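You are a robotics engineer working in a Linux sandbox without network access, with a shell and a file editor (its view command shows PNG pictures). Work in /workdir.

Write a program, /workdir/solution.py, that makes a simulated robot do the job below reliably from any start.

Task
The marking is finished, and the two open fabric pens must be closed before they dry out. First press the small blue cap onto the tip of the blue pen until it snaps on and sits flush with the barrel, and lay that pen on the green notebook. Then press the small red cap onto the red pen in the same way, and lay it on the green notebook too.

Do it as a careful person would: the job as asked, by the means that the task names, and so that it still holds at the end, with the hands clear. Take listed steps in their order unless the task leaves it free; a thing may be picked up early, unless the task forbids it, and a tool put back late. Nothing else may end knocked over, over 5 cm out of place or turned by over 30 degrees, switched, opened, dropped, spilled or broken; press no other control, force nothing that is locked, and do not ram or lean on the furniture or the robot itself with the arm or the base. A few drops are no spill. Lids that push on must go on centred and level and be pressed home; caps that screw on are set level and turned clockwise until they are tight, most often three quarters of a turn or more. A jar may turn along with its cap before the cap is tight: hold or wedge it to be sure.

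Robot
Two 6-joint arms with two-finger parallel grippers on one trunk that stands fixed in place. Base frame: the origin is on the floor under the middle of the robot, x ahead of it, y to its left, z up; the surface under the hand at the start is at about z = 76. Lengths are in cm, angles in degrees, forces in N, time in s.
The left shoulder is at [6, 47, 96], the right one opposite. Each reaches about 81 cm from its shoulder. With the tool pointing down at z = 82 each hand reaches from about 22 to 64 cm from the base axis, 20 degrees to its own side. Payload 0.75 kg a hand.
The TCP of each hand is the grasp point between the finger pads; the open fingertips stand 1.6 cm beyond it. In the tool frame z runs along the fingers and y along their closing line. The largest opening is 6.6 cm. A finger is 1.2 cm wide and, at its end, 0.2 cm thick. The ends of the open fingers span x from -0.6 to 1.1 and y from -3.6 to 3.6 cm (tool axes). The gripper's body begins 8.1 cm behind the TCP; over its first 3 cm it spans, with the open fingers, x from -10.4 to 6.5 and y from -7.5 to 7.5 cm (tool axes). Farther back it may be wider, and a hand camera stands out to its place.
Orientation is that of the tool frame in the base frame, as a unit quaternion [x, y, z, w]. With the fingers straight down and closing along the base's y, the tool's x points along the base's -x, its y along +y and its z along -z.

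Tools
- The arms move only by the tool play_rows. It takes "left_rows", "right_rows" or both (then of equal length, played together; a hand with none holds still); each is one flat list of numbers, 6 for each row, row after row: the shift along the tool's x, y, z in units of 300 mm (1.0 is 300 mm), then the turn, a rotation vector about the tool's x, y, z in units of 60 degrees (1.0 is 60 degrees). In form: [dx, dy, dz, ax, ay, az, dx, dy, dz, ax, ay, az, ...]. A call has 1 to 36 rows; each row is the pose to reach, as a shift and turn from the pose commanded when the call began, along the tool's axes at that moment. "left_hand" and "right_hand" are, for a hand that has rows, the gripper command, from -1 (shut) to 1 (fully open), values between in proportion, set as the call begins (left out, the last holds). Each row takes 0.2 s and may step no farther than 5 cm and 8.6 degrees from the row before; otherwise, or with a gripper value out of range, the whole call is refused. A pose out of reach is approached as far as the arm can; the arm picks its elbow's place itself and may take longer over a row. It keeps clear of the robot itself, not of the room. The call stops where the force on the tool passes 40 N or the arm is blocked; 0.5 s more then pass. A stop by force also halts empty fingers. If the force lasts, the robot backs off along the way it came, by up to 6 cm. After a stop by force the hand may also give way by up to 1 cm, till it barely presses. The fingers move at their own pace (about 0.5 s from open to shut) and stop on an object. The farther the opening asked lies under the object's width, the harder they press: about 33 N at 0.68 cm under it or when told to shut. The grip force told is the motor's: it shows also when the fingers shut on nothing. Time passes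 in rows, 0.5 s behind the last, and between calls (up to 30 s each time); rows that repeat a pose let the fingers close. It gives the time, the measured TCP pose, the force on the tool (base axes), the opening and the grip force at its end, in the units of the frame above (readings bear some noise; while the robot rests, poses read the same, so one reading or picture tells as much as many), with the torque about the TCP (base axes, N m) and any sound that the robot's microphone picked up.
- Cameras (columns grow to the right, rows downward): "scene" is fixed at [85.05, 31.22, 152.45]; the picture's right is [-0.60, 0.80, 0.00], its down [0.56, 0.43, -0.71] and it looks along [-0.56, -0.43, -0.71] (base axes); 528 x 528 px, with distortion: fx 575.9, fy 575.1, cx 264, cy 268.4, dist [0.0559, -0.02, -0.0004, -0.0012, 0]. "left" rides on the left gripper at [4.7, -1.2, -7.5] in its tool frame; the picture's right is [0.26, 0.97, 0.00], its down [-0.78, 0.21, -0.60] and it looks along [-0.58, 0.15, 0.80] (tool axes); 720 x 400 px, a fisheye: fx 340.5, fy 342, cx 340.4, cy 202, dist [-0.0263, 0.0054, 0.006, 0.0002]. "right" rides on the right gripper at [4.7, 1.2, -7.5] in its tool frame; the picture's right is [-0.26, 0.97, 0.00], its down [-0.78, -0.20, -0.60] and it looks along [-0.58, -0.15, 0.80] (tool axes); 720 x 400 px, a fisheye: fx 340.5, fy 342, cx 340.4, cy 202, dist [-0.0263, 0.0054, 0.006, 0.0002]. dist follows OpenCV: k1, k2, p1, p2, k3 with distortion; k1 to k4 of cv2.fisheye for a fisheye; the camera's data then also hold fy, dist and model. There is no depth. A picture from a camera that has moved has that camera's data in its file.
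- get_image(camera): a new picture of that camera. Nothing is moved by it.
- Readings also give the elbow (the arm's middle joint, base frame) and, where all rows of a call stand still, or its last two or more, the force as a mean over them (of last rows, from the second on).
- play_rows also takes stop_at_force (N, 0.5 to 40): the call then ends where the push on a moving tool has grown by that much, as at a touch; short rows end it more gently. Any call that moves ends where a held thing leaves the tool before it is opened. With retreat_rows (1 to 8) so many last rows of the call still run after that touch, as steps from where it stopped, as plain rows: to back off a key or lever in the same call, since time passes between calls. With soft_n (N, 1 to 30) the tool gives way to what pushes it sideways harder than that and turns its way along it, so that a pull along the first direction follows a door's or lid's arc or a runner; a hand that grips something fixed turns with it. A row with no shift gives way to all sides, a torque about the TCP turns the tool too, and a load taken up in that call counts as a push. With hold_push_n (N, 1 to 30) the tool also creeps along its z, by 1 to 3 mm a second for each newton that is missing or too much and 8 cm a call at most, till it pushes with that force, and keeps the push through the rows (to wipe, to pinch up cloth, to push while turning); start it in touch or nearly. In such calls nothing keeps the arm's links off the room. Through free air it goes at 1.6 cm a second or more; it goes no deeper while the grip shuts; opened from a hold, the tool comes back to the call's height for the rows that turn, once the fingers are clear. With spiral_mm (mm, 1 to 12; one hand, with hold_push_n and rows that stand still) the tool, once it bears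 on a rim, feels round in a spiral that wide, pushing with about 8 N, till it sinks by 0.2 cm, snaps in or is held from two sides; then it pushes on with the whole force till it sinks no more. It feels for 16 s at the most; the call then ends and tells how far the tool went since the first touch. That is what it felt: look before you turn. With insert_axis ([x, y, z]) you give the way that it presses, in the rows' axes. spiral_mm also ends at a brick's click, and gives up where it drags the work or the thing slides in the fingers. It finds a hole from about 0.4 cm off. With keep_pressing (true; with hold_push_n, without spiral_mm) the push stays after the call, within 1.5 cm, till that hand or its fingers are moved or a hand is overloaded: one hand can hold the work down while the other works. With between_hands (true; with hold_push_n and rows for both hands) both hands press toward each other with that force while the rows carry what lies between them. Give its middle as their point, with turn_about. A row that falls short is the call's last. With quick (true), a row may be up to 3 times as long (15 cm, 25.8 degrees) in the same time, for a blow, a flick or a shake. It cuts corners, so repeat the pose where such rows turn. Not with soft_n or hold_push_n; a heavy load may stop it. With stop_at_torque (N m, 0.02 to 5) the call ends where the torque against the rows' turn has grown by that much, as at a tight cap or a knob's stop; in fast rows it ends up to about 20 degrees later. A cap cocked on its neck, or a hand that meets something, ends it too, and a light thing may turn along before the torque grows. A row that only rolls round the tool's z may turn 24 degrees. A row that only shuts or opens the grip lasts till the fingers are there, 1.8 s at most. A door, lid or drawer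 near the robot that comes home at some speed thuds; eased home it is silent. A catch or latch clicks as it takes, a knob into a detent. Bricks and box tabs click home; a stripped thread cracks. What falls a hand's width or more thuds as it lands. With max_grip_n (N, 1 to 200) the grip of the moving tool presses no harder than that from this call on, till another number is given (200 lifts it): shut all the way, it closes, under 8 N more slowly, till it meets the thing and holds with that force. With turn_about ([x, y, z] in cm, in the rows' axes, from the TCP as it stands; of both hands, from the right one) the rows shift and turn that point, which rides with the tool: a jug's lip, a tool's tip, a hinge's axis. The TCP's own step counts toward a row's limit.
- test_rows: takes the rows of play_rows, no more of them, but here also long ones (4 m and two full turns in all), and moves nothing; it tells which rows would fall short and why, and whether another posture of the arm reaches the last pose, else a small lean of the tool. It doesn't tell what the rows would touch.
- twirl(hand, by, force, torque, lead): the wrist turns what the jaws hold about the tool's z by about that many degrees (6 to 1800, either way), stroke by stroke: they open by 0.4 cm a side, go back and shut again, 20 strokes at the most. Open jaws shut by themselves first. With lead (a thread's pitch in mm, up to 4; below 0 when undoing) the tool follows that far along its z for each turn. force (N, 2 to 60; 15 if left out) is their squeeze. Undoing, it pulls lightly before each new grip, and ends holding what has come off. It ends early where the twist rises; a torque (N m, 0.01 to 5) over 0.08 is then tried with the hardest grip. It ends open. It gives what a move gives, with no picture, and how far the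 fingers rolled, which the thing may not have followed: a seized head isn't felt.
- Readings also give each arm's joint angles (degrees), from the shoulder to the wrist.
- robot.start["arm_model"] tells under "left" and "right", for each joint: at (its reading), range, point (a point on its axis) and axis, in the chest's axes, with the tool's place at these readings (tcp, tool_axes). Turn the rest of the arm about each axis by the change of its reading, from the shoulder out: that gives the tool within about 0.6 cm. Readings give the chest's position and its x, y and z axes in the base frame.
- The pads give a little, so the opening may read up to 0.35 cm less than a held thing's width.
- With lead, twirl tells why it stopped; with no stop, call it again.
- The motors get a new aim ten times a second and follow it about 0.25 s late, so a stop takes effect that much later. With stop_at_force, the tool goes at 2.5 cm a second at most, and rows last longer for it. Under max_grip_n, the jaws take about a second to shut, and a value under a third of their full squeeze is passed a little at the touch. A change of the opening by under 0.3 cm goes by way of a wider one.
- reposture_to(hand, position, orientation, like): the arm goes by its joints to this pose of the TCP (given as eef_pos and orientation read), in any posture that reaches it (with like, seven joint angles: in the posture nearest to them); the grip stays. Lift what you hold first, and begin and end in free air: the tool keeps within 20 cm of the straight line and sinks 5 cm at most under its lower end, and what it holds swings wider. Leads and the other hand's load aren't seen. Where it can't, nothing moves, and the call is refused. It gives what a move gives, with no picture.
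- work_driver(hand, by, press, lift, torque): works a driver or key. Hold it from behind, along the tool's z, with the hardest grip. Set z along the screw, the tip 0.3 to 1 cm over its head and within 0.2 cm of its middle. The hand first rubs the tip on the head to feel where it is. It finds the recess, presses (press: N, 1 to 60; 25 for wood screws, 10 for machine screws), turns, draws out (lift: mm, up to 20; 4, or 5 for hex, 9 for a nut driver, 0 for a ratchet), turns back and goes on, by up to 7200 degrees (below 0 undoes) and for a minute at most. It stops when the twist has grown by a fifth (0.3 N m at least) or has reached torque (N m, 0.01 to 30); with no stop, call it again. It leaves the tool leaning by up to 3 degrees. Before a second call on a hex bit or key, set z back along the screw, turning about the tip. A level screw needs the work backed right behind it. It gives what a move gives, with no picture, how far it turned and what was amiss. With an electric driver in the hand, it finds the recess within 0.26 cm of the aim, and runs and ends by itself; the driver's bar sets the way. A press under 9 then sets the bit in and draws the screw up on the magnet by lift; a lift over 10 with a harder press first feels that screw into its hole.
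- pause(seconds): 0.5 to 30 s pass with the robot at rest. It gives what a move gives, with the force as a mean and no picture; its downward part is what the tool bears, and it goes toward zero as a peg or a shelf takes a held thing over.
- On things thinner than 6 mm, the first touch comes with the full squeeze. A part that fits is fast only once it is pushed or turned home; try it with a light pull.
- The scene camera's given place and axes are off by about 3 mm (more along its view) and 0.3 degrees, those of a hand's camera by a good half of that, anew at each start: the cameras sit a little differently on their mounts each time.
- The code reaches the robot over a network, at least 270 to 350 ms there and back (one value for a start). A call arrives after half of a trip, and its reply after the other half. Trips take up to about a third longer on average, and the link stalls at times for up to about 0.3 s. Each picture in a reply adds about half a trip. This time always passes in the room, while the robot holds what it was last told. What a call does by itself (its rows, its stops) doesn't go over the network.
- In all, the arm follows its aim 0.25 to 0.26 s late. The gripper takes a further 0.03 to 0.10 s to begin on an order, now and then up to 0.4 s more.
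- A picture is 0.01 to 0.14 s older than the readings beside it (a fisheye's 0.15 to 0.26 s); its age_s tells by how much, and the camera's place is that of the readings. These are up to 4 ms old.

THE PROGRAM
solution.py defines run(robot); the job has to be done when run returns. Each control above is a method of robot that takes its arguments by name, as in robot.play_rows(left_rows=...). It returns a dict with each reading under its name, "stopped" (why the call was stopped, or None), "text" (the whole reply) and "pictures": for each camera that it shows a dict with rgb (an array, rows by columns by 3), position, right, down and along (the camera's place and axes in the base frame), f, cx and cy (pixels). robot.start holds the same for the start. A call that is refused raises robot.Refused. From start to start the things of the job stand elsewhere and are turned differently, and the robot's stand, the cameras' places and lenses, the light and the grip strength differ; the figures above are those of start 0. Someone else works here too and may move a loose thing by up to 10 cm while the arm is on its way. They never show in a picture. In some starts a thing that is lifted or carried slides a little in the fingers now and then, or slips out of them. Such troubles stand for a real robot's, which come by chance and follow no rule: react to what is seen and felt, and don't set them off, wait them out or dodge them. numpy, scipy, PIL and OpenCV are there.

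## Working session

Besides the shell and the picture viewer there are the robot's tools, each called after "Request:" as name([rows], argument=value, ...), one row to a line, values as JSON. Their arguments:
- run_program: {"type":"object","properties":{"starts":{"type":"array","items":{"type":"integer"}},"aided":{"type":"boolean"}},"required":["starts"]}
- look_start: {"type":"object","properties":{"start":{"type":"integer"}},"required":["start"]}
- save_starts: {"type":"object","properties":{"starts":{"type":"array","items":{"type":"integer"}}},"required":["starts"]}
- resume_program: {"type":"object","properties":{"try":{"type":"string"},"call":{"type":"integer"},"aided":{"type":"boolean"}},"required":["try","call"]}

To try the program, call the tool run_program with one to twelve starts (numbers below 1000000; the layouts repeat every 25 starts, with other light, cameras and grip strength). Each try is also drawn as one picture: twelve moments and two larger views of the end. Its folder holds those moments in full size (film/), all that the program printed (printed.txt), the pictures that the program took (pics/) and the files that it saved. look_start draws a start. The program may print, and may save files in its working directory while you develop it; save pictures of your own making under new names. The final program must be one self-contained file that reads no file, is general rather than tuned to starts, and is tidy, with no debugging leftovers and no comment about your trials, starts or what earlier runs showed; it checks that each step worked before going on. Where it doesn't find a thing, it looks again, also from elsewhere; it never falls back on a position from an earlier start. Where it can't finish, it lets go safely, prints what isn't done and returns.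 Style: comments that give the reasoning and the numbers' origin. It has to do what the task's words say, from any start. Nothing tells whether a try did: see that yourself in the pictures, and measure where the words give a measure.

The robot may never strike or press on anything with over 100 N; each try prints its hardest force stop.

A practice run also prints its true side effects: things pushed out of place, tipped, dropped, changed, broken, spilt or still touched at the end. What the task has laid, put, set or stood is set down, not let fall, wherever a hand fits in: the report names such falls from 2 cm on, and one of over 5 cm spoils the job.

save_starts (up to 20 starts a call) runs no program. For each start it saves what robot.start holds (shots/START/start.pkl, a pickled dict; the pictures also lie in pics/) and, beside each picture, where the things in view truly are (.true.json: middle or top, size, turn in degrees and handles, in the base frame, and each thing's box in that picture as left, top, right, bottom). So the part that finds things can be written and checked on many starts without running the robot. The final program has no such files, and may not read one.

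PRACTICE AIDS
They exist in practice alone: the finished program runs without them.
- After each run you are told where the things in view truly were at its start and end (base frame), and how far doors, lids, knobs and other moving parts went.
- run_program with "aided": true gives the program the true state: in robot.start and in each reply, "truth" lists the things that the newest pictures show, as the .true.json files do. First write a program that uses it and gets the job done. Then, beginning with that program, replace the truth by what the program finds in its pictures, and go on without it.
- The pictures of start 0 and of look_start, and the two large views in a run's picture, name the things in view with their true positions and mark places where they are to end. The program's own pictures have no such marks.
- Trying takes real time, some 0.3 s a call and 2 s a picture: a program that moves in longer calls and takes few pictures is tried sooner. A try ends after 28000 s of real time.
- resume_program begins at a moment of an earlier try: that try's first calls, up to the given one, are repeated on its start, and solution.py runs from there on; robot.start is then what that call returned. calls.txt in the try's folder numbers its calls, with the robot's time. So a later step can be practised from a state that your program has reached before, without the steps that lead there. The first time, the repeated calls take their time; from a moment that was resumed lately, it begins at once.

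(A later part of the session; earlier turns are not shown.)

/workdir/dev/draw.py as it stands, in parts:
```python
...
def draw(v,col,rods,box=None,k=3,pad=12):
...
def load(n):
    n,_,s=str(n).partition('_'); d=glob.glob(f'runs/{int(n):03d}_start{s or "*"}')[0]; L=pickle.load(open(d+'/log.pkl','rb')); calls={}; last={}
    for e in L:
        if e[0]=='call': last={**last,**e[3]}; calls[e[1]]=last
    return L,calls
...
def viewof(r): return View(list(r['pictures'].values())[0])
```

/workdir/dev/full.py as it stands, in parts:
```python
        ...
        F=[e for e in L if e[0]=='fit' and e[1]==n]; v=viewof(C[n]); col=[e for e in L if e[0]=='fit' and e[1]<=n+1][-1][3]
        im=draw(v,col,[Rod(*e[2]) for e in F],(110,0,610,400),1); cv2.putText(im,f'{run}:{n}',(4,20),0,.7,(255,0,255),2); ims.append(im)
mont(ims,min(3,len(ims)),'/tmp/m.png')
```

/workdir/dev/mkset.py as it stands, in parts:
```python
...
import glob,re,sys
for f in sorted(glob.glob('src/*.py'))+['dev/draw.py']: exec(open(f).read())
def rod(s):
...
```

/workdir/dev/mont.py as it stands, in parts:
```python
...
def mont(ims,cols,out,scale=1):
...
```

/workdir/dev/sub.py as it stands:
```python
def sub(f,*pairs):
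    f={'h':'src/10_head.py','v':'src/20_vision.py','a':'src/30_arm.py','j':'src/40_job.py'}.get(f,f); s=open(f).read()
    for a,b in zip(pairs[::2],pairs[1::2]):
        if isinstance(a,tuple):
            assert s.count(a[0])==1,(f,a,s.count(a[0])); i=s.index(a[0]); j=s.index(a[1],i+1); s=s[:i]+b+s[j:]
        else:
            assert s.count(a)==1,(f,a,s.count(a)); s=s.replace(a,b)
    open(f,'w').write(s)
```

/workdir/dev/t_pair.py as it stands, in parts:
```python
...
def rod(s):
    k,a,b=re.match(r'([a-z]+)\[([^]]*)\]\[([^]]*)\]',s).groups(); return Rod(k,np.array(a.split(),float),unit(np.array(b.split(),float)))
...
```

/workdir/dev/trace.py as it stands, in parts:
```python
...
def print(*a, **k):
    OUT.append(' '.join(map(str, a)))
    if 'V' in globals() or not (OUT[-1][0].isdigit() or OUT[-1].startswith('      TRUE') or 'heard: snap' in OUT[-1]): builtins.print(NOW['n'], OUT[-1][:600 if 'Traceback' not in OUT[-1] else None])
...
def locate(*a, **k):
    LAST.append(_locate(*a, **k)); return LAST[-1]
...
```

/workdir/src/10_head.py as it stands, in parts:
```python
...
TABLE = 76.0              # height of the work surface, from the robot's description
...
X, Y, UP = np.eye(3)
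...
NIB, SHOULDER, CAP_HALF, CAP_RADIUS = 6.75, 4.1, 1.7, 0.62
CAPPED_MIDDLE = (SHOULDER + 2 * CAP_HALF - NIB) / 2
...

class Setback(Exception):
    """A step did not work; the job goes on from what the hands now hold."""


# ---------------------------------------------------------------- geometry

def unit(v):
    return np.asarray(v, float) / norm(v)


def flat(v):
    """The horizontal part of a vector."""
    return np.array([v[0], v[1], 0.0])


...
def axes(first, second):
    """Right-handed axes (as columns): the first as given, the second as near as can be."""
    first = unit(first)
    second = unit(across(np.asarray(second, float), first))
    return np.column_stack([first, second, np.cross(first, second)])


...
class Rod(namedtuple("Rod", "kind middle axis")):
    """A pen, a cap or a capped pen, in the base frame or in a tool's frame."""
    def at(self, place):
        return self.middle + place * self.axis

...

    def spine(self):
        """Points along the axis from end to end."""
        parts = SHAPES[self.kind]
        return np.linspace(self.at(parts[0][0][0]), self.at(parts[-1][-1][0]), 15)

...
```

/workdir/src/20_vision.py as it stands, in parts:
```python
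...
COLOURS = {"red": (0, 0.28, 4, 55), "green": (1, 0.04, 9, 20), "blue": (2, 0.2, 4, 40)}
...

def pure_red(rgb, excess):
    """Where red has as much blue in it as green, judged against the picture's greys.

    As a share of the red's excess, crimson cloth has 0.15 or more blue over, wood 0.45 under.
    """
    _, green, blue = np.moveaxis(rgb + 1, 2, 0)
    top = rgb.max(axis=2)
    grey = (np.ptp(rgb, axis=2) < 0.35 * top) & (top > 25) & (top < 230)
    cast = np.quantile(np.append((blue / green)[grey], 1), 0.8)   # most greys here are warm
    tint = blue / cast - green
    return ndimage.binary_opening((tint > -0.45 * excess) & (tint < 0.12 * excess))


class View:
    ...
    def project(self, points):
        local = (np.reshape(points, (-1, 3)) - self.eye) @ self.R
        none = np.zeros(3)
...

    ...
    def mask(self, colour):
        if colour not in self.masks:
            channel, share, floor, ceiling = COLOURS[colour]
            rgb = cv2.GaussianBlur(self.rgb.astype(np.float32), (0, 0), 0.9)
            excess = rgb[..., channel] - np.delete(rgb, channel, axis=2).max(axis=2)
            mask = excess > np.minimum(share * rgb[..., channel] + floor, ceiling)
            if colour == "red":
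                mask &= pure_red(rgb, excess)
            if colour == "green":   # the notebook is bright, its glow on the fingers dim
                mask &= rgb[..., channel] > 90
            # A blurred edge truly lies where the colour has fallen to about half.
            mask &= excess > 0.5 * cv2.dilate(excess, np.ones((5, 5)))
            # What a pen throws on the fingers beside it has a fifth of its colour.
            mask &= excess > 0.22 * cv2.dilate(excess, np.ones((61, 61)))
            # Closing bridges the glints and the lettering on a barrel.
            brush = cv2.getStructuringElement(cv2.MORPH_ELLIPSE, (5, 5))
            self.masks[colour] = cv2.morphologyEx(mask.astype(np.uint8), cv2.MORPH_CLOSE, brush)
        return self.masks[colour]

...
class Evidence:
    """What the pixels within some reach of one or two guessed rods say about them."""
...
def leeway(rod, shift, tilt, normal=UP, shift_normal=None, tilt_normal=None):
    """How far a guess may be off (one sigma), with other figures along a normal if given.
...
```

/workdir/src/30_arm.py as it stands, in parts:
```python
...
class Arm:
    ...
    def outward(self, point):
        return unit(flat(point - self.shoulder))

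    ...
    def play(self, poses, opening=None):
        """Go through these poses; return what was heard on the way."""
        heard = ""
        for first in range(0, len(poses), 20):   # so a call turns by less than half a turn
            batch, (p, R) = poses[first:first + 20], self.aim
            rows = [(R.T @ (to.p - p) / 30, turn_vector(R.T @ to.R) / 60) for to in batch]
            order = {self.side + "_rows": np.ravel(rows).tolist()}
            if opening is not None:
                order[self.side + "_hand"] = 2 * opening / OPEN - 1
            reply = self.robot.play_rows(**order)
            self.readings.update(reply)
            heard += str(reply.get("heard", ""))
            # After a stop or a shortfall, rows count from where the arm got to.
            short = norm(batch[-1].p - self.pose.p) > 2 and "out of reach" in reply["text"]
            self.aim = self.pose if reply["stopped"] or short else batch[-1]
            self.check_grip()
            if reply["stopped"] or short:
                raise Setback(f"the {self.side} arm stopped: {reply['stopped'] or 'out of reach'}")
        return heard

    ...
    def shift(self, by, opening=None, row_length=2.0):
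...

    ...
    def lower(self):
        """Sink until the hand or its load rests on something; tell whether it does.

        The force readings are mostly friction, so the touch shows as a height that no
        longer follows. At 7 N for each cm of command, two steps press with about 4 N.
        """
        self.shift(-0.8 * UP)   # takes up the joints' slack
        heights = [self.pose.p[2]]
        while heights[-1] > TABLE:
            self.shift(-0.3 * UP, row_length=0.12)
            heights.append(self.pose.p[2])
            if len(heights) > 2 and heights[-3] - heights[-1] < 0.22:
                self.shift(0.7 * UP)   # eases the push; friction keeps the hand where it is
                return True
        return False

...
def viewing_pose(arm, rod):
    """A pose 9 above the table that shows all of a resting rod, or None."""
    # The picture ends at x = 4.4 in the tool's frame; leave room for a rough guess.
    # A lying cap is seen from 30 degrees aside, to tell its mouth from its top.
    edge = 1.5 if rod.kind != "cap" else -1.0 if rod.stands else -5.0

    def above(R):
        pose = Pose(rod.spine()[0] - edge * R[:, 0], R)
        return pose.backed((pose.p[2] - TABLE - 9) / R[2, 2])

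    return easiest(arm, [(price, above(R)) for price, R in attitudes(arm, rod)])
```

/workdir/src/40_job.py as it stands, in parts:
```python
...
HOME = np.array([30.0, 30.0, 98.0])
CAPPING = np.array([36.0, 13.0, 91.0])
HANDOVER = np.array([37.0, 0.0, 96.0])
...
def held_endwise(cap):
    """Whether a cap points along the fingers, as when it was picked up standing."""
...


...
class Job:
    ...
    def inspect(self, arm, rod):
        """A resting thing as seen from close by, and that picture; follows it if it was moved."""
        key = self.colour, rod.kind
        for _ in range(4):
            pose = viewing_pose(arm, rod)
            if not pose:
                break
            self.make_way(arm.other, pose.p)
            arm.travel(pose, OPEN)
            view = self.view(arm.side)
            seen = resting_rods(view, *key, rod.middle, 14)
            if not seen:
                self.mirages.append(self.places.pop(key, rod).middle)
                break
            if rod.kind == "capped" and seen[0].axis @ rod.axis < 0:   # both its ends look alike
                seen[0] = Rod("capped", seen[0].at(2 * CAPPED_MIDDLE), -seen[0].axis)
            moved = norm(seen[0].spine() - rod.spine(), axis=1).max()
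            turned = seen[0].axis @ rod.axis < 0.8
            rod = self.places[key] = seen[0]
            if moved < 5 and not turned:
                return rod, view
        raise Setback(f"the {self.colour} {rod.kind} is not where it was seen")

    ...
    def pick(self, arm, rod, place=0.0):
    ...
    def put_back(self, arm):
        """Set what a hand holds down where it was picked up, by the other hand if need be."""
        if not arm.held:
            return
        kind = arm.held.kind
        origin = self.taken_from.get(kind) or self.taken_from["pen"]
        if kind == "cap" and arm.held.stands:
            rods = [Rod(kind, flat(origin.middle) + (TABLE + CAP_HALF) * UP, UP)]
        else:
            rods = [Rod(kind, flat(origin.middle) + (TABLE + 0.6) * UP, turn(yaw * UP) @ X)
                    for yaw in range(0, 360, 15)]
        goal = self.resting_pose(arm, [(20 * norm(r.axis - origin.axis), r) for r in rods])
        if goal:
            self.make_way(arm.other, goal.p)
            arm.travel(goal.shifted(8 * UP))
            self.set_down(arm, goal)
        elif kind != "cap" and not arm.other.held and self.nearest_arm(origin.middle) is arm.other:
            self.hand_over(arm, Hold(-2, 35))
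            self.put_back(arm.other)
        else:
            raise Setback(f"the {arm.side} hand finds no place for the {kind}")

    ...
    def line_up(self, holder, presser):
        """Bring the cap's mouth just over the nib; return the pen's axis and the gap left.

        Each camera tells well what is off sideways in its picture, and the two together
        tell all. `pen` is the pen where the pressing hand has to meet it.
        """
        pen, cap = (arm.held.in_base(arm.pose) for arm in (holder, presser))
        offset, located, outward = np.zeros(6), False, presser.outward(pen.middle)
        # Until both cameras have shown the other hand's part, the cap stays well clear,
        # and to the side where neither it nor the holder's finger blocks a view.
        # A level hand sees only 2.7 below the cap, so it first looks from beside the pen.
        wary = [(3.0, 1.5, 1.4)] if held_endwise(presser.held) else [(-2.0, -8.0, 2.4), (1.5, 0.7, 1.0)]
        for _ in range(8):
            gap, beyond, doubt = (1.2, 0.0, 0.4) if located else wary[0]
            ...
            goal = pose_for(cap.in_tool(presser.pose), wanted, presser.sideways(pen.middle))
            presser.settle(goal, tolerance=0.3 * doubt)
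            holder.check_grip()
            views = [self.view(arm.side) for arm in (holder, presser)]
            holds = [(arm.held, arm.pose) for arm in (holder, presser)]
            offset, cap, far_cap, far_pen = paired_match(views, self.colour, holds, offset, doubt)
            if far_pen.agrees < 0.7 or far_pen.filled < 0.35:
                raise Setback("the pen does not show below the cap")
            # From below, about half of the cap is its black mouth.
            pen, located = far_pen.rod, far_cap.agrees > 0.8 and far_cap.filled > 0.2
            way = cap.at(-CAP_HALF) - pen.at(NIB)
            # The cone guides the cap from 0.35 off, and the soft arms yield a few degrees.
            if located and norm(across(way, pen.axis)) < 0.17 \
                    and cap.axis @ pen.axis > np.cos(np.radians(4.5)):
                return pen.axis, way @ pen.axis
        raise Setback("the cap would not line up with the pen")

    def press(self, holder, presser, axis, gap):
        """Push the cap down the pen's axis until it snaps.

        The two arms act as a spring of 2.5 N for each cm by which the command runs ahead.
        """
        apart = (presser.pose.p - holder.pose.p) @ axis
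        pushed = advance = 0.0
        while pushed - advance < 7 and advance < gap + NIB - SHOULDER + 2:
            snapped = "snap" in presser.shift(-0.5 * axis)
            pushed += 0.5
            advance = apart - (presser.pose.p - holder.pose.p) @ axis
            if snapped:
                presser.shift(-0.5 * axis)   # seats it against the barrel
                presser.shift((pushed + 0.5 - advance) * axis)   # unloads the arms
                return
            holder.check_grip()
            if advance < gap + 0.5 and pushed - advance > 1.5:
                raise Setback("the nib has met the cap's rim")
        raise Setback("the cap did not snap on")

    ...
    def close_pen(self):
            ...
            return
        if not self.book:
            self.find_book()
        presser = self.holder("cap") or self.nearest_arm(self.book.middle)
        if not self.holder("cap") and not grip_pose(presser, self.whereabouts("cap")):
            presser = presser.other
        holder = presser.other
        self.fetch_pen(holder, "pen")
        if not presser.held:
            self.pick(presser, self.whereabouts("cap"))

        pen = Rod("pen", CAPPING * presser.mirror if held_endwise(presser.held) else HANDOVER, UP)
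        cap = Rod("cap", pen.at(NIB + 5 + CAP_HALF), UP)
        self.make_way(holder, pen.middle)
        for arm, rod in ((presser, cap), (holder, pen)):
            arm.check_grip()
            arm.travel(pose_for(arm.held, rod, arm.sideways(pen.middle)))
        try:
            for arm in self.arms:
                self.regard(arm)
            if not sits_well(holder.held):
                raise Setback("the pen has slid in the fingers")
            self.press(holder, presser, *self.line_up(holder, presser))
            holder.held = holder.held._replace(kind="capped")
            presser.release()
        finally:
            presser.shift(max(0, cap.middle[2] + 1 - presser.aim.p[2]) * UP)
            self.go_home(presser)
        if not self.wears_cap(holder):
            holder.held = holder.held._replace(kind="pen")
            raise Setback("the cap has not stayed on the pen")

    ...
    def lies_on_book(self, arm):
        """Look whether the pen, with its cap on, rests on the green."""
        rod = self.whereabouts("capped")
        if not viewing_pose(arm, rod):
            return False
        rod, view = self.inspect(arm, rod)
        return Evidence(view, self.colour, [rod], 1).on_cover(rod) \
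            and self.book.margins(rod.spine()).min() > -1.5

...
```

View /tmp/m.png

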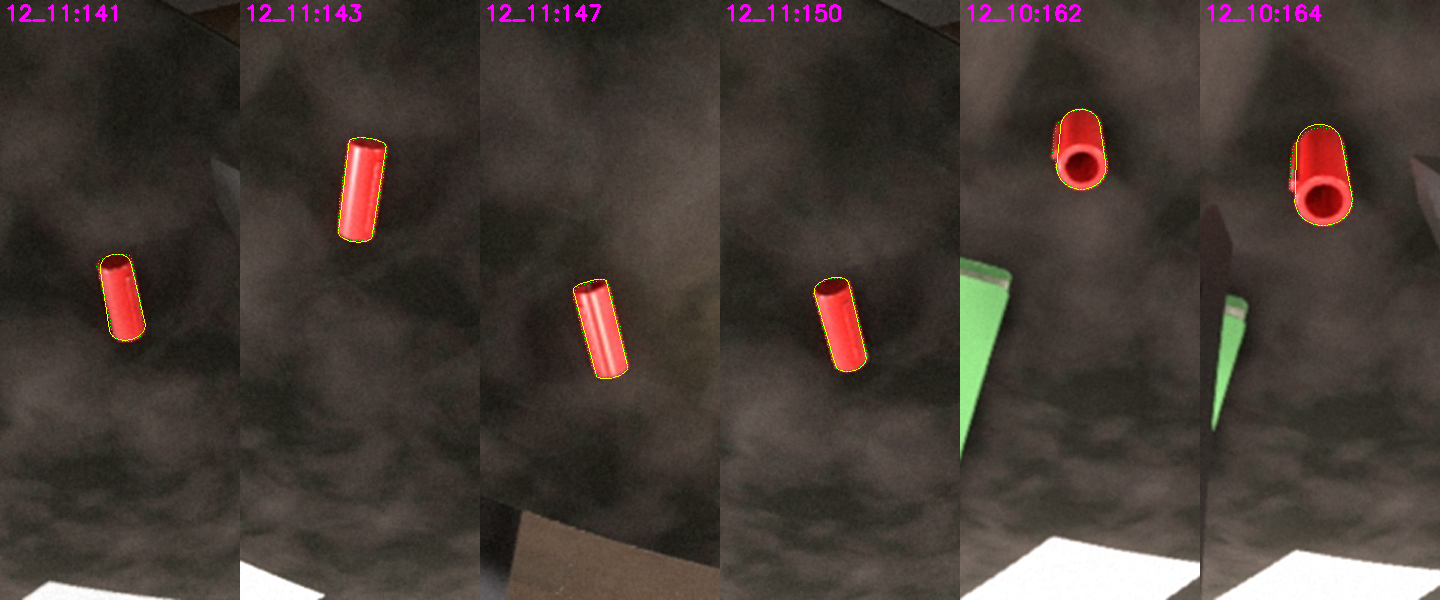

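```bash
cd /workdir && cat dev/draw.py; cat > /tmp/z.py <<'E'
import glob,sys
for f in sorted(glob.glob('src/*.py'))+['dev/draw.py']: exec(open(f).read())
ims=[]
for a in sys.argv[1:]:
    run,want=a.split(':'); L,C=load(run)
    for n in map(int,want.split(',')):
        F=[Rod(*e[2]) for e in L if e[0]=='fit' and e[1]==n and e[2][0]=='cap']; v=viewof(C[n]); c=v.project(F[0].middle)[0].astype(int)
        im=cv2.copyMakeBorder(v.rgb,80,80,80,80,0)[c[1]+80-55:c[1]+80+55,c[0]+80-35:c[0]+80+35]
        im=(255*(im/255.)**.6).astype(np.uint8); im=cv2.resize(im,None,fx=3.4,fy=3.4,interpolation=cv2.INTER_CUBIC); cv2.putText(im,f'{run}:{n}',(4,20),0,.7,(255,0,255),2); ims.append(im)
mont(ims,6,'/tmp/m.png')
E
python3 /tmp/z.py 12_11:141,143,147,150 12_14:133,137,139,141,144 12_10:173,180,36
```

```text
import sys; sys.path.insert(0,'dev'); from mont import mont
import pickle,json,time,glob
np.set_printoptions(precision=2,suppress=True,linewidth=160)
def draw(v,col,rods,box=None,k=3,pad=12):
    H,W=v.rgb.shape[:2]
    if box is None:
        uv=np.vstack([v.project(r.spine()) for r in rods]); pad+=int(.7*v.f/min(np.linalg.norm(r.middle-v.eye) for r in rods))
        box=[*(uv.min(0)-pad),*(uv.max(0)+pad)]
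    x0,y0,x1,y1=[int(np.clip(b,l,m)) for b,l,m in zip(box,(0,0,20,20),(W-20,H-20,W,H))]
    im=cv2.resize(v.rgb[y0:y1,x0:x1,::-1],None,fx=k,fy=k,interpolation=cv2.INTER_CUBIC)
    yy,xx=np.mgrid[:im.shape[0],:im.shape[1]]; px=np.c_[(xx.ravel()+.5)/k-.5+x0,(yy.ravel()+.5)/k-.5+y0]; rays=v.rays(px)
    for r in rods:
        m=((clearance(v.eye,rays,r)<0)&~((r.kind=='cap' and (v.eye-r.at(-1.7))@r.axis<0)&(clearance(v.eye,rays,r,[MOUTH])<-.02))).reshape(im.shape[:2]).astype(np.uint8)
        cv2.drawContours(im,cv2.findContours(m,cv2.RETR_LIST,cv2.CHAIN_APPROX_NONE)[0],-1,(0,255,255),1)
    for o in v.outlines(col):
        for p in o[::2]:
            x,y=((p-[x0,y0]+.5)*k).astype(int)
            if 0<=x<im.shape[1] and 0<=y<im.shape[0]: im[y,x]=(0,255,0) if col!='green' else (255,0,255)
    return im

def shows(v,p): return np.all((p>1)&(p<np.array(v.rgb.shape[1::-1])-2),axis=1)
def strip(v,col,rods,label,k=1.5):
    uv=np.vstack([v.project(r.spine()) for r in rods]); cx=int(np.clip(np.median(uv[shows(v,uv),0]) if shows(v,uv).any() else 360,80,640))
    im=draw(v,col,rods,(cx-80,0,cx+80,400),k=k); cv2.putText(im,label,(4,20),0,.7,(255,0,255),2); return im
def load(n):
    n,_,s=str(n).partition('_'); d=glob.glob(f'runs/{int(n):03d}_start{s or "*"}')[0]; L=pickle.load(open(d+'/log.pkl','rb')); calls={}; last={}
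    for e in L:
        if e[0]=='call': last={**last,**e[3]}; calls[e[1]]=last
    return L,calls
def posof(r,h): return Pose(np.array(r[h+'_eef_pos']),Rotation.from_quat(r[h+'_orientation']).as_matrix())
def viewof(r): return View(list(r['pictures'].values())[0])Traceback (most recent call last):
  File "/tmp/z.py", line 7, in <module>
    F=[Rod(*e[2]) for e in L if e[0]=='fit' and e[1]==n and e[2][0]=='cap']; v=viewof(C[n]); c=v.project(F[0].middle)[0].astype(int)
                                                                               ~~~~~~^^^^^^
  File "<string>", line 31, in viewof
IndexError: list index out of range
```

View /tmp/m.png

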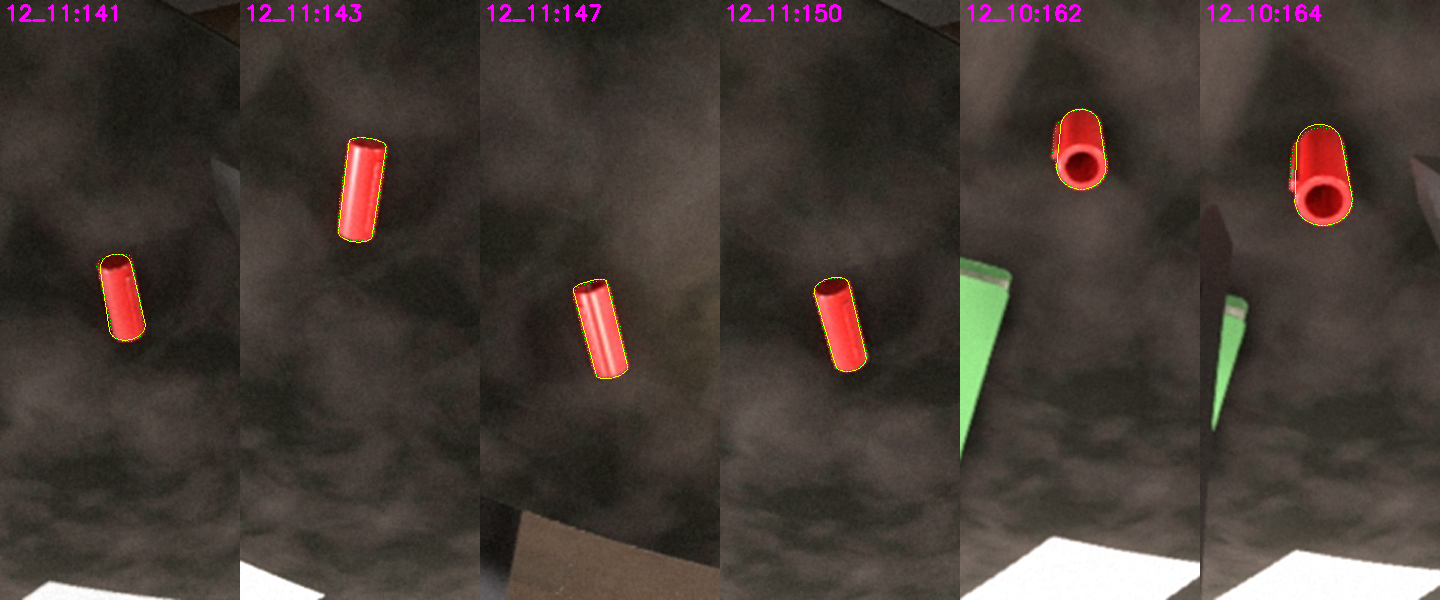

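```bash
cd /workdir && grep paired runs/012_start10/trace.txt | cut -c1-30 | head -8;  grep paired runs/011_start2/trace.txt | cut -c1-30 | tail -2; sed -i 's/v.rgb,80/v.rgb[...,::-1],80/' /tmp/z.py; n=$(grep paired runs/011_start2/trace.txt | tail -1 | awk '{print $1-1}'); python3 /tmp/z.py 12_11:141,143,147,150 12_14:133,137,139,141,144 12_10:173,180 11_2:$n
```

```text
35 60s paired_match 1.40 -> [-
39 67s paired_match 0.40 -> [-
43 73s paired_match 0.40 -> [-
174 279s paired_match 1.40 -> 
178 287s paired_match 0.40 -> 
181 292s paired_match 0.40 -> 
197 319s paired_match 1.40 -> 
201 326s paired_match 0.40 -> 
128 202s paired_match 0.40 -> 
132 209s paired_match 0.40 -> 
```

View /tmp/m.png

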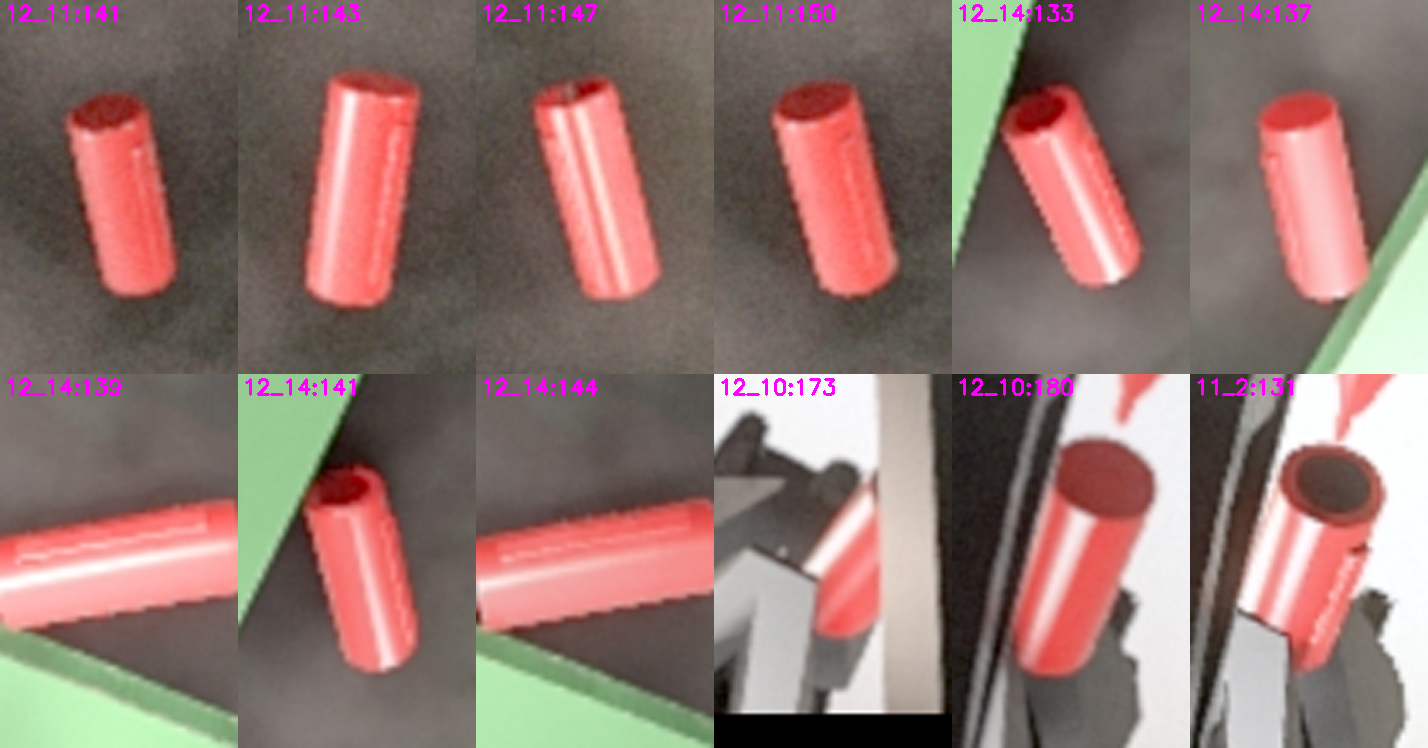

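```bash
cd /workdir && cat > /tmp/h.py <<'E'
import glob,sys
for f in sorted(glob.glob('src/*.py'))+['dev/draw.py']: exec(open(f).read())
for d in sorted(glob.glob('runs/01[012]*')):
    run=d[5:].replace('start',''); L,C=load(run); k=0
    for e in L:
        if e[0]=='fit' and e[2][0]=='cap' and e[2][1][2]<79.5 and e[1] and 'scene' not in C[e[1]]['pictures']:
            k+=1
            if k>9: break
            v=viewof(C[e[1]]); r=Rod(*e[2]); col=e[3]
            if not r.stands:
                r=r if (v.eye-r.middle)@r.axis<0 else r._replace(axis=-r.axis)
                r=locate(Evidence(v,col,[r],1),r,leeway(r,1,15,UP,.4,3)).rod
            rgb=cv2.GaussianBlur(v.rgb.astype(np.float32),(0,0),.9); ch=COLOURS[col][0]; ex=rgb[...,ch]-np.delete(rgb,ch,2).max(2)
            s=np.sign((v.eye-r.middle)@r.axis); A=axes(r.axis,v.eye-r.middle)
            def ring(rad,im):
                a=np.linspace(0,2*np.pi,16,endpoint=False); p=v.project(r.at(s*CAP_HALF)+rad*(np.c_[np.cos(a),np.sin(a)]@A[:,1:].T))
                return ndimage.map_coordinates(im,p.T[::-1],order=1)
            body=np.median(ndimage.map_coordinates(ex,v.project(r.spine()).T[::-1],order=1))
            line=ndimage.map_coordinates(ex,v.project(r.at(s*CAP_HALF)+np.linspace(-.7,.7,15)[:,None]*A[:,2]).T[::-1],order=1)
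            print(run,e[1],col,'S' if r.stands else 'L',f'{np.degrees(np.arcsin(abs(unit(v.eye-r.at(s*1.7))@r.axis))):.0f} body {body:.0f} hole {np.median(ring(.15,ex))/body:.2f}',line.astype(int))
E
python3 /tmp/h.py | awk '!/ S /|| ++n%4==0 || /012_10/'
```

```text
010_3 21 blue S 66 body 80 hole 1.45 [ 21  77 110 114 114 114 115 116 116 116 117 116 113  68  12]
010_4 141 red S 65 body 139 hole 1.12 [ 17 111 157 156 154 154 153 155 157 161 167 171 171 112  16]
010_6 30 blue S 69 body 78 hole 1.22 [ 2 67 92 92 93 94 94 95 95 95 96 96 94 58  8]
010_7 26 blue S 63 body 67 hole 1.78 [ 34  88 115 118 119 118 118 117 118 116 115 115 109  82  29]
011_10 18 blue S 70 body 90 hole 1.15 [ 27  75  99 104 105 105 103 104 104 103 102 103  95  57  14]
011_2 112 red S 66 body 149 hole 0.67 [ 35  81 101 102 102 101 100 100  99  99  99  99  95  66  25]
011_3 111 red S 62 body 143 hole 0.67 [27 70 94 95 95 95 94 94 95 95 95 94 90 74 41]
011_9 27 blue S 67 body 82 hole 1.41 [ 27  86 116 119 118 118 115 115 115 113 113 112 105  73  15]
012_10 19 blue S 52 body 89 hole 0.58 [12 46 60 56 52 52 51 51 52 51 51 53 57 48 19]
012_10 21 blue S 64 body 56 hole 2.06 [ 10  76 110 113 114 114 114 113 114 114 114 113 107  74   7]
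012_10 23 blue S 65 body 55 hole 1.78 [ 6 60 93 98 98 96 97 98 98 99 99 98 94 48 -1]
012_10 150 red S 69 body 153 hole 1.04 [ 50 136 163 160 161 159 159 157 160 159 159 157 142  90  37]
012_10 152 red S 64 body 161 hole 0.98 [ 31 134 164 158 156 156 156 156 158 156 156 154 147 104  33]
012_10 162 red S 69 body 153 hole 0.68 [ 41 137 170 163 134 116 106  99  91  94 106 131 120  70  26]
012_10 164 red S 63 body 159 hole 0.70 [ 14 103 169 170 146 128 113 111  99 101 112 146 152  79  18]
012_10 292 red L 29 body 113 hole 0.63 [27 34 43 52 60 66 71 73 72 70 63 55 45 34 24]
012_10 294 red L 8 body 114 hole 0.43 [18 23 29 37 44 49 50 50 46 40 32 23 16 10  6]
012_11 27 blue S 56 body 41 hole 1.85 [-4 46 74 75 76 75 75 76 76 77 79 82 86 64 -3]
012_11 143 red L 17 body 166 hole 0.51 [19 45 67 77 82 84 87 86 83 83 83 78 65 40 17]
012_11 147 red L 12 body 81 hole 0.26 [10 11 14 17 21 18 18 20 22 25 22 16 11  7  6]
012_11 150 red L 32 body 190 hole 0.43 [31 67 85 84 82 82 81 80 79 82 84 84 81 55 21]
012_11 154 red L 11 body 83 hole 0.25 [12 13 13 14 16 17 20 21 22 21 18 12  9  7  5]
012_12 21 blue S 64 body 59 hole 1.85 [ 11  70 105 109 110 109 108 108 109 108 108 107  97  54   0]
012_14 20 blue S 64 body 54 hole 2.04 [ 26  82 107 109 109 110 110 110 110 110 111 110 100  57   6]
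012_14 133 red L 30 body 71 hole 0.60 [  8  14  30  48  53  47  42  42  42  38  33  21  -8 -42 -64]
012_14 137 red S 47 body 86 hole 0.98 [  0  62 124 137 118  94  80  84  95 112 129 135 116  58  21]
012_14 139 red L 0 body 30 hole 2.27 [18 33 52 59 55 60 71 75 63 60 70 69 53 33 15]
012_14 144 red L 5 body 105 hole 0.49 [ 23  61  92  88  75  79  70  40  39  64  68  58  49  10 -27]
012_8 28 blue S 71 body 89 hole 1.00 [ -3  56  87  89  88  87  88  88  88  89  91  90  88  54 -10]
```

```bash
cd /workdir && cat dev/t_pair.py; cat dev/t_scene.py; cat dev/mkset.py; grep -h -B1 " press " runs/01[012]*/trace.txt | grep paired | sed 's/.*\] a/a/' | cut -c1-26 | sort | uniq -c | tr '\n' ';'
```

```text
"""python3 dev/t_pair.py run_start[:calls to draw] ...: redo the mating fits of logged runs"""
import glob,re,sys
for f in sorted(glob.glob('src/*.py'))+['dev/draw.py']: exec(open(f).read())
ims=[]
def rod(s):
    k,a,b=re.match(r'([a-z]+)\[([^]]*)\]\[([^]]*)\]',s).groups(); return Rod(k,np.array(a.split(),float),unit(np.array(b.split(),float)))
for a in sys.argv[1:]:
    run,_,want=a.partition(':'); want=[int(w) for w in want.split(',') if w]; L,C=load(run); n,s=run.split('_'); d=f'runs/{int(n):03d}_start{s}/'
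    H={}; off=None; prev=-9; cnt=0
    for l in open(glob.glob(d+'trace.txt')[0] if glob.glob(d+'trace.txt') else d+'printed.txt'):
        if ' grip ' in l and ' held ' in l: r=rod(l.split(' held ')[1]); H[r.kind]=r,l.split()[3]; cnt=0
        if 'resting_rods' in l: col=l.split()[4]
        if 'paired_match' not in l: continue
        n=int(l.split()[0]); cnt+=1
        if cnt>5 or want and n>max(want): continue
        if n-prev>7: off=np.zeros(6)
        prev=n; t=time.time(); vs=[viewof(C[n-1]),viewof(C[n])]; holds=[(H[k][0],posof(C[n],H[k][1])) for k in('pen','cap')]
        off,cap,fc,fp=paired_match(vs,col,holds,off,.4 if off.any() else 1.4)
        way=cap.at(-CAP_HALF)-fp.rod.at(NIB); T=sorted([np.array(o['centre']) for o in C[n]['truth'] if 'pen' in o['name'] and o['centre'][2]>80],key=lambda p:p[2]); ct=cap.in_tool(holds[1][1])
        print(run,n,f'{time.time()-t:.1f}s',off[:5],f'{fc.agrees:.2f} {fc.filled:.2f} {fp.agrees:.2f} {fp.filled:.2f}',across(way,fp.rod.axis)[:2],f'gap {way@fp.rod.axis:.2f}/{norm(T[-1]-T[0])-8.45:.2f}',np.degrees(cap.axis-fp.rod.axis)[:2].round(1),f'piv {np.degrees(ct.axis[0]-holds[1][0].axis[0]):.0f}','WAS',re.sub(' +',' ',l.split('OFF')[1].strip()))
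        if n in want: ims+=[strip(vs[0],col,[fc.rod],f'{run}:{n-1}',1.2),strip(vs[1],col,[cap,fp.rod],str(n),1.2)]
if ims: mont(ims,min(10,len(ims)),'/tmp/m.png')
for f in ('10_head','20_vision'): exec(open(f'src/{f}.py').read())
import pickle,json,time,glob,sys
np.set_printoptions(precision=2,suppress=True,linewidth=160)
errs=[]
for d in sorted(glob.glob('shots/*'),key=lambda d:int(d[6:])):
    st=pickle.load(open(d+'/start.pkl','rb')); T=json.load(open(d+'/pics/000_scene.true.json'))['things']
    v=View(st['pictures']['scene']); t0=time.time(); out=[]
    for col in('blue','red'):
        got=set()
        for o,kind in product(v.outlines(col),('pen','cap')):
            m=resting_match(v,col,kind,o)
            if m is None or m.agrees<.75 or m.filled<.5: continue
            t=min((t for t in T if 'pen' in t['name']),key=lambda t:np.linalg.norm(t['centre']-m.rod.middle)); e=np.linalg.norm(t['centre']-m.rod.middle)
            if e>3: out.append(f'FALSE {col} {m.rod.kind} {m.rod.middle} {m.agrees:.2f} {m.filled:.2f}'); continue
            errs.append((e,m.agrees,m.filled)); got.add(t['name'])
            if 'cap' in t['name']: ok=m.rod.kind=='cap' and m.rod.stands
            else: a=np.radians(t['yaw']+90); ok=m.rod.kind=='pen' and m.rod.axis@[np.cos(a),np.sin(a),0]>.99
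            if not ok or m.agrees<.9 or m.filled<.75: out.append(f'{col} {t["name"]} as {m.rod.kind} {m.rod.axis} {m.agrees:.2f} {m.filled:.2f}')
        if len(got)<2: out.append(f'MISSING {col} {got}')
    if out: print(d,f'{time.time()-t0:.1f}s',out)
errs=np.array(errs); print(errs.mean(0),errs.max(0),errs.min(0))
"""collect all sightings of logged runs -> /tmp/sights.pkl"""
import glob,re,sys
for f in sorted(glob.glob('src/*.py'))+['dev/draw.py']: exec(open(f).read())
def rod(s):
    k,a,b=re.search(r'([a-z]+)\[([^]]*)\]\[([^]]*)\]',s).groups(); return (k,np.array(a.split(),float),unit(np.array(b.split(),float)))
S=[]
for d in sorted(glob.glob('runs/0[0-9][0-9]_*')):
    r,s=d[5:].split('_start')
    if int(r)<int(sys.argv[1]) or not glob.glob(d+'/log.pkl'): continue
    L,C=load(f'{r}_{s}'); lines=list(open((glob.glob(d+'/trace.txt')+[d+'/printed.txt'])[0]))
    for i,l in enumerate(lines):
        w=l.split()
        if 'resting_rods' in l: col=w[4]
        if len(w)>3 and w[2]=='sight':
            n=int(w[0]); g=[m for m in lines[i:] if ' grip ' in m or ' hand_over ' in m][:1]; wd=None
            if g and ' grip ' in g[0]: k=int(g[0].split()[0])-('RAISED' in g[0]); wd=C[k][w[3]+'_grip_width']; gp=tuple(posof(C[k],w[3]))
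            else: gp=None
            S.append(dict(name=f'{int(r)}_{s}:{n}',pic=list(C[n]['pictures'].values())[0],pose=tuple(posof(C[n],w[3])),guess=rod(l),col=col,width=wd,grip=gp,truth=C[n].get('truth')))
pickle.dump(S,open('/tmp/sights.pkl','wb')); print(len(S))
      1 a0.88 f0.51 a0.99 f0.86 OF;      1 a0.91 f0.47 a1.00 f0.85 OF;      1 a0.93 f0.47 a0.99 f0.85 OF;      1 a0.93 f0.48 a1.00 f0.81 OF;      1 a0.93 f0.51 a0.98 f0.85 OF;      1 a0.94 f0.48 a1.00 f0.84 OF;      1 a0.99 f0.54 a0.99 f0.81 OF;      1 a0.99 f0.55 a1.00 f0.74 OF;      1 a0.99 f0.56 a0.99 f0.80 OF;      1 a1.00 f0.55 a0.99 f0.79 OF;      1 a1.00 f0.56 a1.00 f0.78 OF;      2 a1.00 f0.57 a1.00 f0.80 OF;      1 a1.00 f0.59 a0.99 f0.80 OF;      1 a1.00 f0.86 a0.99 f0.81 OF;      2 a1.00 f0.89 a0.99 f0.81 OF;      1 a1.00 f0.90 a0.99 f0.80 OF;      1 a1.00 f0.90 a0.99 f0.83 OF;
```

```bash
cd /workdir && python3 dev/t_pair.py 12_8 12_13 12_10 11_2 2>&1 | cut -c1-150 > /tmp/before.txt; python3 - <<'E'
exec(open('dev/sub.py').read())
sub('h','''class Setback(Exception):
    """A step did not work; the job goes on from what the hands now hold."""
''','''class Setback(Exception):
    """A step did not work; the job goes on from what the hands now hold."""


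class Stop(Setback):
    """The robot itself has ended a move, as at a knock."""
''','''    def spine(self):''','''    def reversed(self):
        return Rod(self.kind, self.at(2 * CAPPED_MIDDLE * (self.kind == "capped")), -self.axis)

    def spine(self):''')
sub('v',('''            # Closing bridges the glints''','''        return self.masks[colour]'''),'''            mask = closed(mask, 5)
            if self.lens is cv2.fisheye and colour != "green":
                # Close by, a rod's width tells its depth, so all of it has to count: the blue
                # that pales toward the edges, and glints and lettering up to 21 pixels wide.
                if colour == "blue":
                    mask |= peak(mask, 15) & (excess > 6) & (excess > 0.5 * peak(excess, 3))
                mask |= ndimage.binary_fill_holes(closed(mask, 21)) & (rgb.max(axis=2) > 70)
            self.masks[colour] = mask.astype(np.uint8)
''','cv2.dilate(excess, np.ones((5, 5)))','peak(excess, 5)','cv2.dilate(excess, np.ones((61, 61)))','peak(excess, 61)',
'''def pure_red(''','''def peak(image, size):
    return ndimage.maximum_filter(image, size)


def closed(mask, size):
    brush = cv2.getStructuringElement(cv2.MORPH_ELLIPSE, (size, size))
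    return cv2.morphologyEx(mask.astype(np.uint8), cv2.MORPH_CLOSE, brush) > 0


def pure_red(''')
sub('a','''            if reply["stopped"] or short:
                raise Setback(f"the {self.side} arm stopped: {reply['stopped'] or 'out of reach'}")
''','''            if reply["stopped"]:
                raise Stop(reply["stopped"])
            if short:
                raise Setback(f"the {self.side} arm cannot reach that far")
''','''            self.shift(-0.3 * UP, row_length=0.12)
''','''            try:
                self.shift(-0.3 * UP, row_length=0.12)
            except Stop:   # the touch of the hard fingertips can set off the force stop
                return True
''',('''    # A lying cap is seen from 30''','''
    def above'''),'''    edge = -1.0 if rod.kind == "cap" else 1.5
''')
sub('j','CAPPING = np.array([36.0, 13.0, 91.0])','CAPPING = np.array([34.0, 18.0, 89.5])',
'''            if rod.kind == "capped" and seen[0].axis @ rod.axis < 0:   # both its ends look alike
                seen[0] = Rod("capped", seen[0].at(2 * CAPPED_MIDDLE), -seen[0].axis)
''','''            if rod.kind != "pen" and not seen[0].stands and seen[0].axis @ rod.axis < 0:
                seen[0] = seen[0].reversed()   # from above, both its ends look alike
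''','''            rods = [Rod(kind, flat(origin.middle) + (TABLE + CAP_HALF) * UP, UP)]
''','''            # One that is held mouth up is set down aslant, to topple and be taken lying.
            axis = UP if held_endwise(arm.held) else unit(0.7 * arm.outward(origin.middle) - UP)
            rods = [Rod(kind, flat(origin.middle) + (TABLE + CAP_HALF) * UP, axis)]
''','''        """Bring the cap's mouth just over the nib; return the pen's axis and the gap left.

        Each camera tells well what is off sideways in its picture, and the two together
        tell all. `pen` is the pen where the pressing hand has to meet it.
''','''        """Bring the cap's mouth just over the nib.

        Each camera tells well what is off sideways in its picture, and the two together
        tell all. `pen` is the pen where the pressing hand has to meet it.
        Returns the pen's axis, the gap left, and whether the cap's lower end looks open.
''','''            # From below, about half of the cap is its black mouth.
''','','''                return pen.axis, way @ pen.axis
''','''                # From below, a cap is half coloured with its black mouth, else nine tenths.
                return pen.axis, way @ pen.axis, far_cap.filled < 0.75
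''','''"""Push the cap down the pen's axis until it snaps.''','''"""Push the cap down the pen's axis until it snaps; tell whether the nib went in.''',
'''   # unloads the arms
                return
''','''   # unloads the arms
                return True
''','''                raise Setback("the nib has met the cap's rim")
''','''                return False
''','''            self.press(holder, presser, *self.line_up(holder, presser))
''','''            axis, gap, looks_open = self.line_up(holder, presser)
            if not self.press(holder, presser, axis, gap):
                if not looks_open:
                    presser.held = presser.held.reversed()
                raise Setback("the nib has not gone into the cap")
''','''        if not presser.held:
            self.pick(''','''        if presser.held and presser.held.axis @ (X + UP) > 0.3:   # the wrong way round
            self.put_back(presser)
        if not presser.held:
            self.pick(''')
E
python3 dev/t_pair.py 12_8 12_13 12_10 11_2 2>&1 | cut -c1-150 > /tmp/after.txt; paste -d'\n' /tmp/before.txt /tmp/after.txt | sed 's/WAS.*//; s/  */ /g'
```

```text
12_8 38 1.4s [-1.46 0.52 -0.3 -0.15 0.05] 0.95 0.29 0.96 0.89 [2.7 0.37] gap 2.24/2.05 [ 9.1 -3.1] piv -1 
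12_8 38 1.5s [-1.33 0.3 0.02 -0.13 0.04] 0.97 0.39 0.97 0.88 [2.65 0.32] gap 1.86/2.05 [ 9.6 -2.9] piv -2 
12_8 43 1.0s [-1.51 0.84 -0.03 -0.16 0.08] 0.95 0.34 0.99 0.67 [-0.23 -0.13] gap 0.76/-0.12 [0.1 0.9] piv -2 
12_8 43 1.0s [-1.51 0.59 0.35 -0.14 0.06] 0.98 0.51 0.99 0.84 [-0.18 -0.1 ] gap 0.27/-0.12 [-0.2 1. ] piv -2 
12_8 47 1.0s [-1.6 0.8 -0.06 -0.16 0.09] 0.97 0.49 0.99 0.73 [0.12 0.05] gap 1.15/0.36 [-0.6 -0.5] piv -1 
12_8 47 1.1s [-1.49 0.53 0.3 -0.13 0.06] 0.98 0.55 1.00 0.89 [0.12 0.03] gap 0.74/0.36 [-1. -0.9] piv -1 
12_13 38 1.2s [ 0.21 0.81 -1.24 -0.04 -0. ] 0.97 0.44 0.90 0.79 [0.82 0.23] gap 3.98/3.20 [ 2.7 -0.8] piv 1 
12_13 38 1.5s [ 0.21 0.62 -0.79 -0.02 -0.02] 0.98 0.48 0.97 0.91 [0.84 0.36] gap 3.40/3.20 [ 1.7 -0.2] piv 0 
12_13 44 1.0s [-0.03 0.86 -1.28 -0.04 0.02] 0.97 0.44 0.98 0.75 [0.11 0.14] gap 1.41/0.66 [0.8 1.3] piv -1 
12_13 44 1.0s [ 0.02 0.61 -0.84 -0.02 -0. ] 0.99 0.55 1.00 0.92 [0.14 0.14] gap 0.96/0.66 [1.4 2.1] piv -2 
12_13 48 1.0s [-0.07 0.92 -1.29 -0.05 0.03] 0.96 0.45 0.99 0.73 [ 0.06 -0.03] gap 1.42/0.76 [0.7 0.6] piv -1 
12_13 48 1.1s [-0. 0.69 -0.86 -0.02 0. ] 0.99 0.54 1.00 0.91 [0.08 0.01] gap 1.01/0.76 [-0.1 0.5] piv -1 
12_10 35 1.3s [-1.41 -1.04 -0.4 -0.09 0.04] 0.97 0.45 0.89 0.96 [2.58 1.53] gap 2.97/2.30 [ 8.3 -5.2] piv -2 
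12_10 35 1.3s [-1.34 -1.18 0. -0.07 0.05] 0.98 0.53 0.93 0.93 [2.56 1.37] gap 2.71/2.30 [ 9. -5.6] piv -4 
12_10 39 1.0s [-1.59 -1.1 0.01 -0.05 0.09] 0.98 0.56 0.98 0.79 [ 0.14 -0.01] gap 0.64/0.07 [-1.6 -3.1] piv -3 
12_10 39 1.0s [-1.45 -1.33 0.69 -0.01 0.07] 1.00 0.82 1.00 0.94 [0.2 0.06] gap 0.04/0.07 [-2.9 -4.3] piv -2 
12_10 43 1.0s [-1.61 -1.13 0.08 -0.05 0.1 ] 0.98 0.59 0.99 0.78 [-0.01 0. ] gap 1.14/0.41 [-1.8 0.2] piv -2 
12_10 43 1.0s [-1.49 -1.36 0.77 -0.01 0.07] 1.00 0.82 1.00 0.93 [0.02 0.02] gap 0.59/0.41 [-2.1 0.1] piv -2 
12_10 174 1.3s [-1.23 -1.11 -0.49 -0.09 0.04] 0.97 0.41 0.90 0.97 [1.83 2.08] gap 3.24/2.51 [11.3 6.4] piv -11 
12_10 174 1.4s [-1.23 -1.11 -0.48 -0.09 0.04] 0.97 0.53 0.81 0.97 [1.83 2.08] gap 3.24/2.51 [11.3 6.4] piv -11 
12_10 178 1.0s [-1.51 -1.34 0.3 -0.07 0.04] 1.00 0.86 1.00 0.84 [0.69 0.45] gap 0.20/-0.12 [ -8.7 -11.8] piv 2 
12_10 178 1.2s [-1.51 -1.41 0.37 -0.06 0.04] 1.00 0.93 1.00 0.87 [0.65 0.41] gap 0.02/-0.12 [ -8.2 -11. ] piv 0 
12_10 181 1.0s [-1.64 -1.36 0.61 -0.02 0.06] 1.00 0.89 0.99 0.81 [ 0.04 -0.06] gap 1.19/0.79 [-1.9 0. ] piv 0 
12_10 181 1.2s [-1.62 -1.39 0.75 -0.02 0.05] 1.00 0.94 0.99 0.90 [ 0.04 -0.07] gap 0.98/0.79 [-1.9 0.1] piv -0 
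12_10 197 1.3s [-1.5 -1.55 0.62 -0.06 0.01] 0.88 0.22 0.82 0.97 [2.7 2.97] gap 2.15/2.66 [-0.9 -4.9] piv 6 
12_10 197 1.4s [-1.45 -1.51 0.58 -0.06 0.01] 0.83 0.25 0.82 0.97 [2.65 2.92] gap 2.24/2.66 [-1.4 -5.4] piv 6 
12_10 201 1.0s [-1.67 -1.3 0.66 -0.03 0.06] 0.99 0.75 1.00 0.80 [ 0.08 -0.56] gap 1.08/0.66 [ 1.8 -0. ] piv 1 
12_10 201 1.1s [-1.66 -1.33 0.73 -0.02 0.06] 0.99 0.78 0.99 0.89 [ 0.08 -0.55] gap 0.95/0.66 [1.9 0.1] piv 1 
11_2 33 1.3s [ 1.54 1.01 -0.57 -0.01 0.08] 0.96 0.34 0.97 0.75 [-0.63 0.15] gap 4.07/3.38 [ 1.2 -4.5] piv -1 
11_2 33 1.3s [ 1.53 0.81 -0.27 0. 0.07] 0.97 0.42 0.97 0.91 [-0.63 0.22] gap 3.86/3.38 [ 1. -3.5] piv -1 
11_2 37 0.9s [ 1.4 1.21 -0.32 -0.03 0.12] 0.99 0.55 1.00 0.77 [0.04 0.02] gap 0.85/0.36 [1. 0.8] piv -3 
11_2 37 1.0s [ 1.5 0.9 0.15 -0. 0.08] 0.98 0.70 1.00 0.92 [0.06 0.05] gap 0.52/0.36 [ 0.2 -0.1] piv -2 
11_2 124 1.3s [ 1.51 0.34 0.49 -0.04 0.05] 0.97 0.40 0.90 0.77 [-0.34 0.37] gap 3.19/2.82 [ 1.3 -8.5] piv 3 
11_2 124 1.3s [ 1.51 0.34 0.47 -0.04 0.05] 0.97 0.41 0.88 0.91 [-0.37 0.33] gap 3.22/2.82 [ 1.7 -8. ] piv 2 
11_2 128 1.1s [ 1.63 0.67 0.28 -0.04 0.11] 0.99 0.46 1.00 0.74 [-0.35 -0.18] gap 1.41/0.69 [2.4 2.1] piv -3 
11_2 128 1.1s [ 1.63 0.66 0.41 -0.04 0.1 ] 0.98 0.49 1.00 0.87 [-0.36 -0.18] gap 1.25/0.69 [2.3 2.2] piv -3 
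11_2 132 1.1s [ 1.56 0.74 0.23 -0.05 0.12] 0.99 0.59 0.99 0.79 [0.08 0.05] gap 1.27/0.69 [0.7 0.7] piv -3 
11_2 132 1.1s [ 1.53 0.68 0.32 -0.05 0.11] 0.99 0.69 0.99 0.88 [0.09 0.06] gap 1.04/0.69 [0.8 0.8] piv -4 
```

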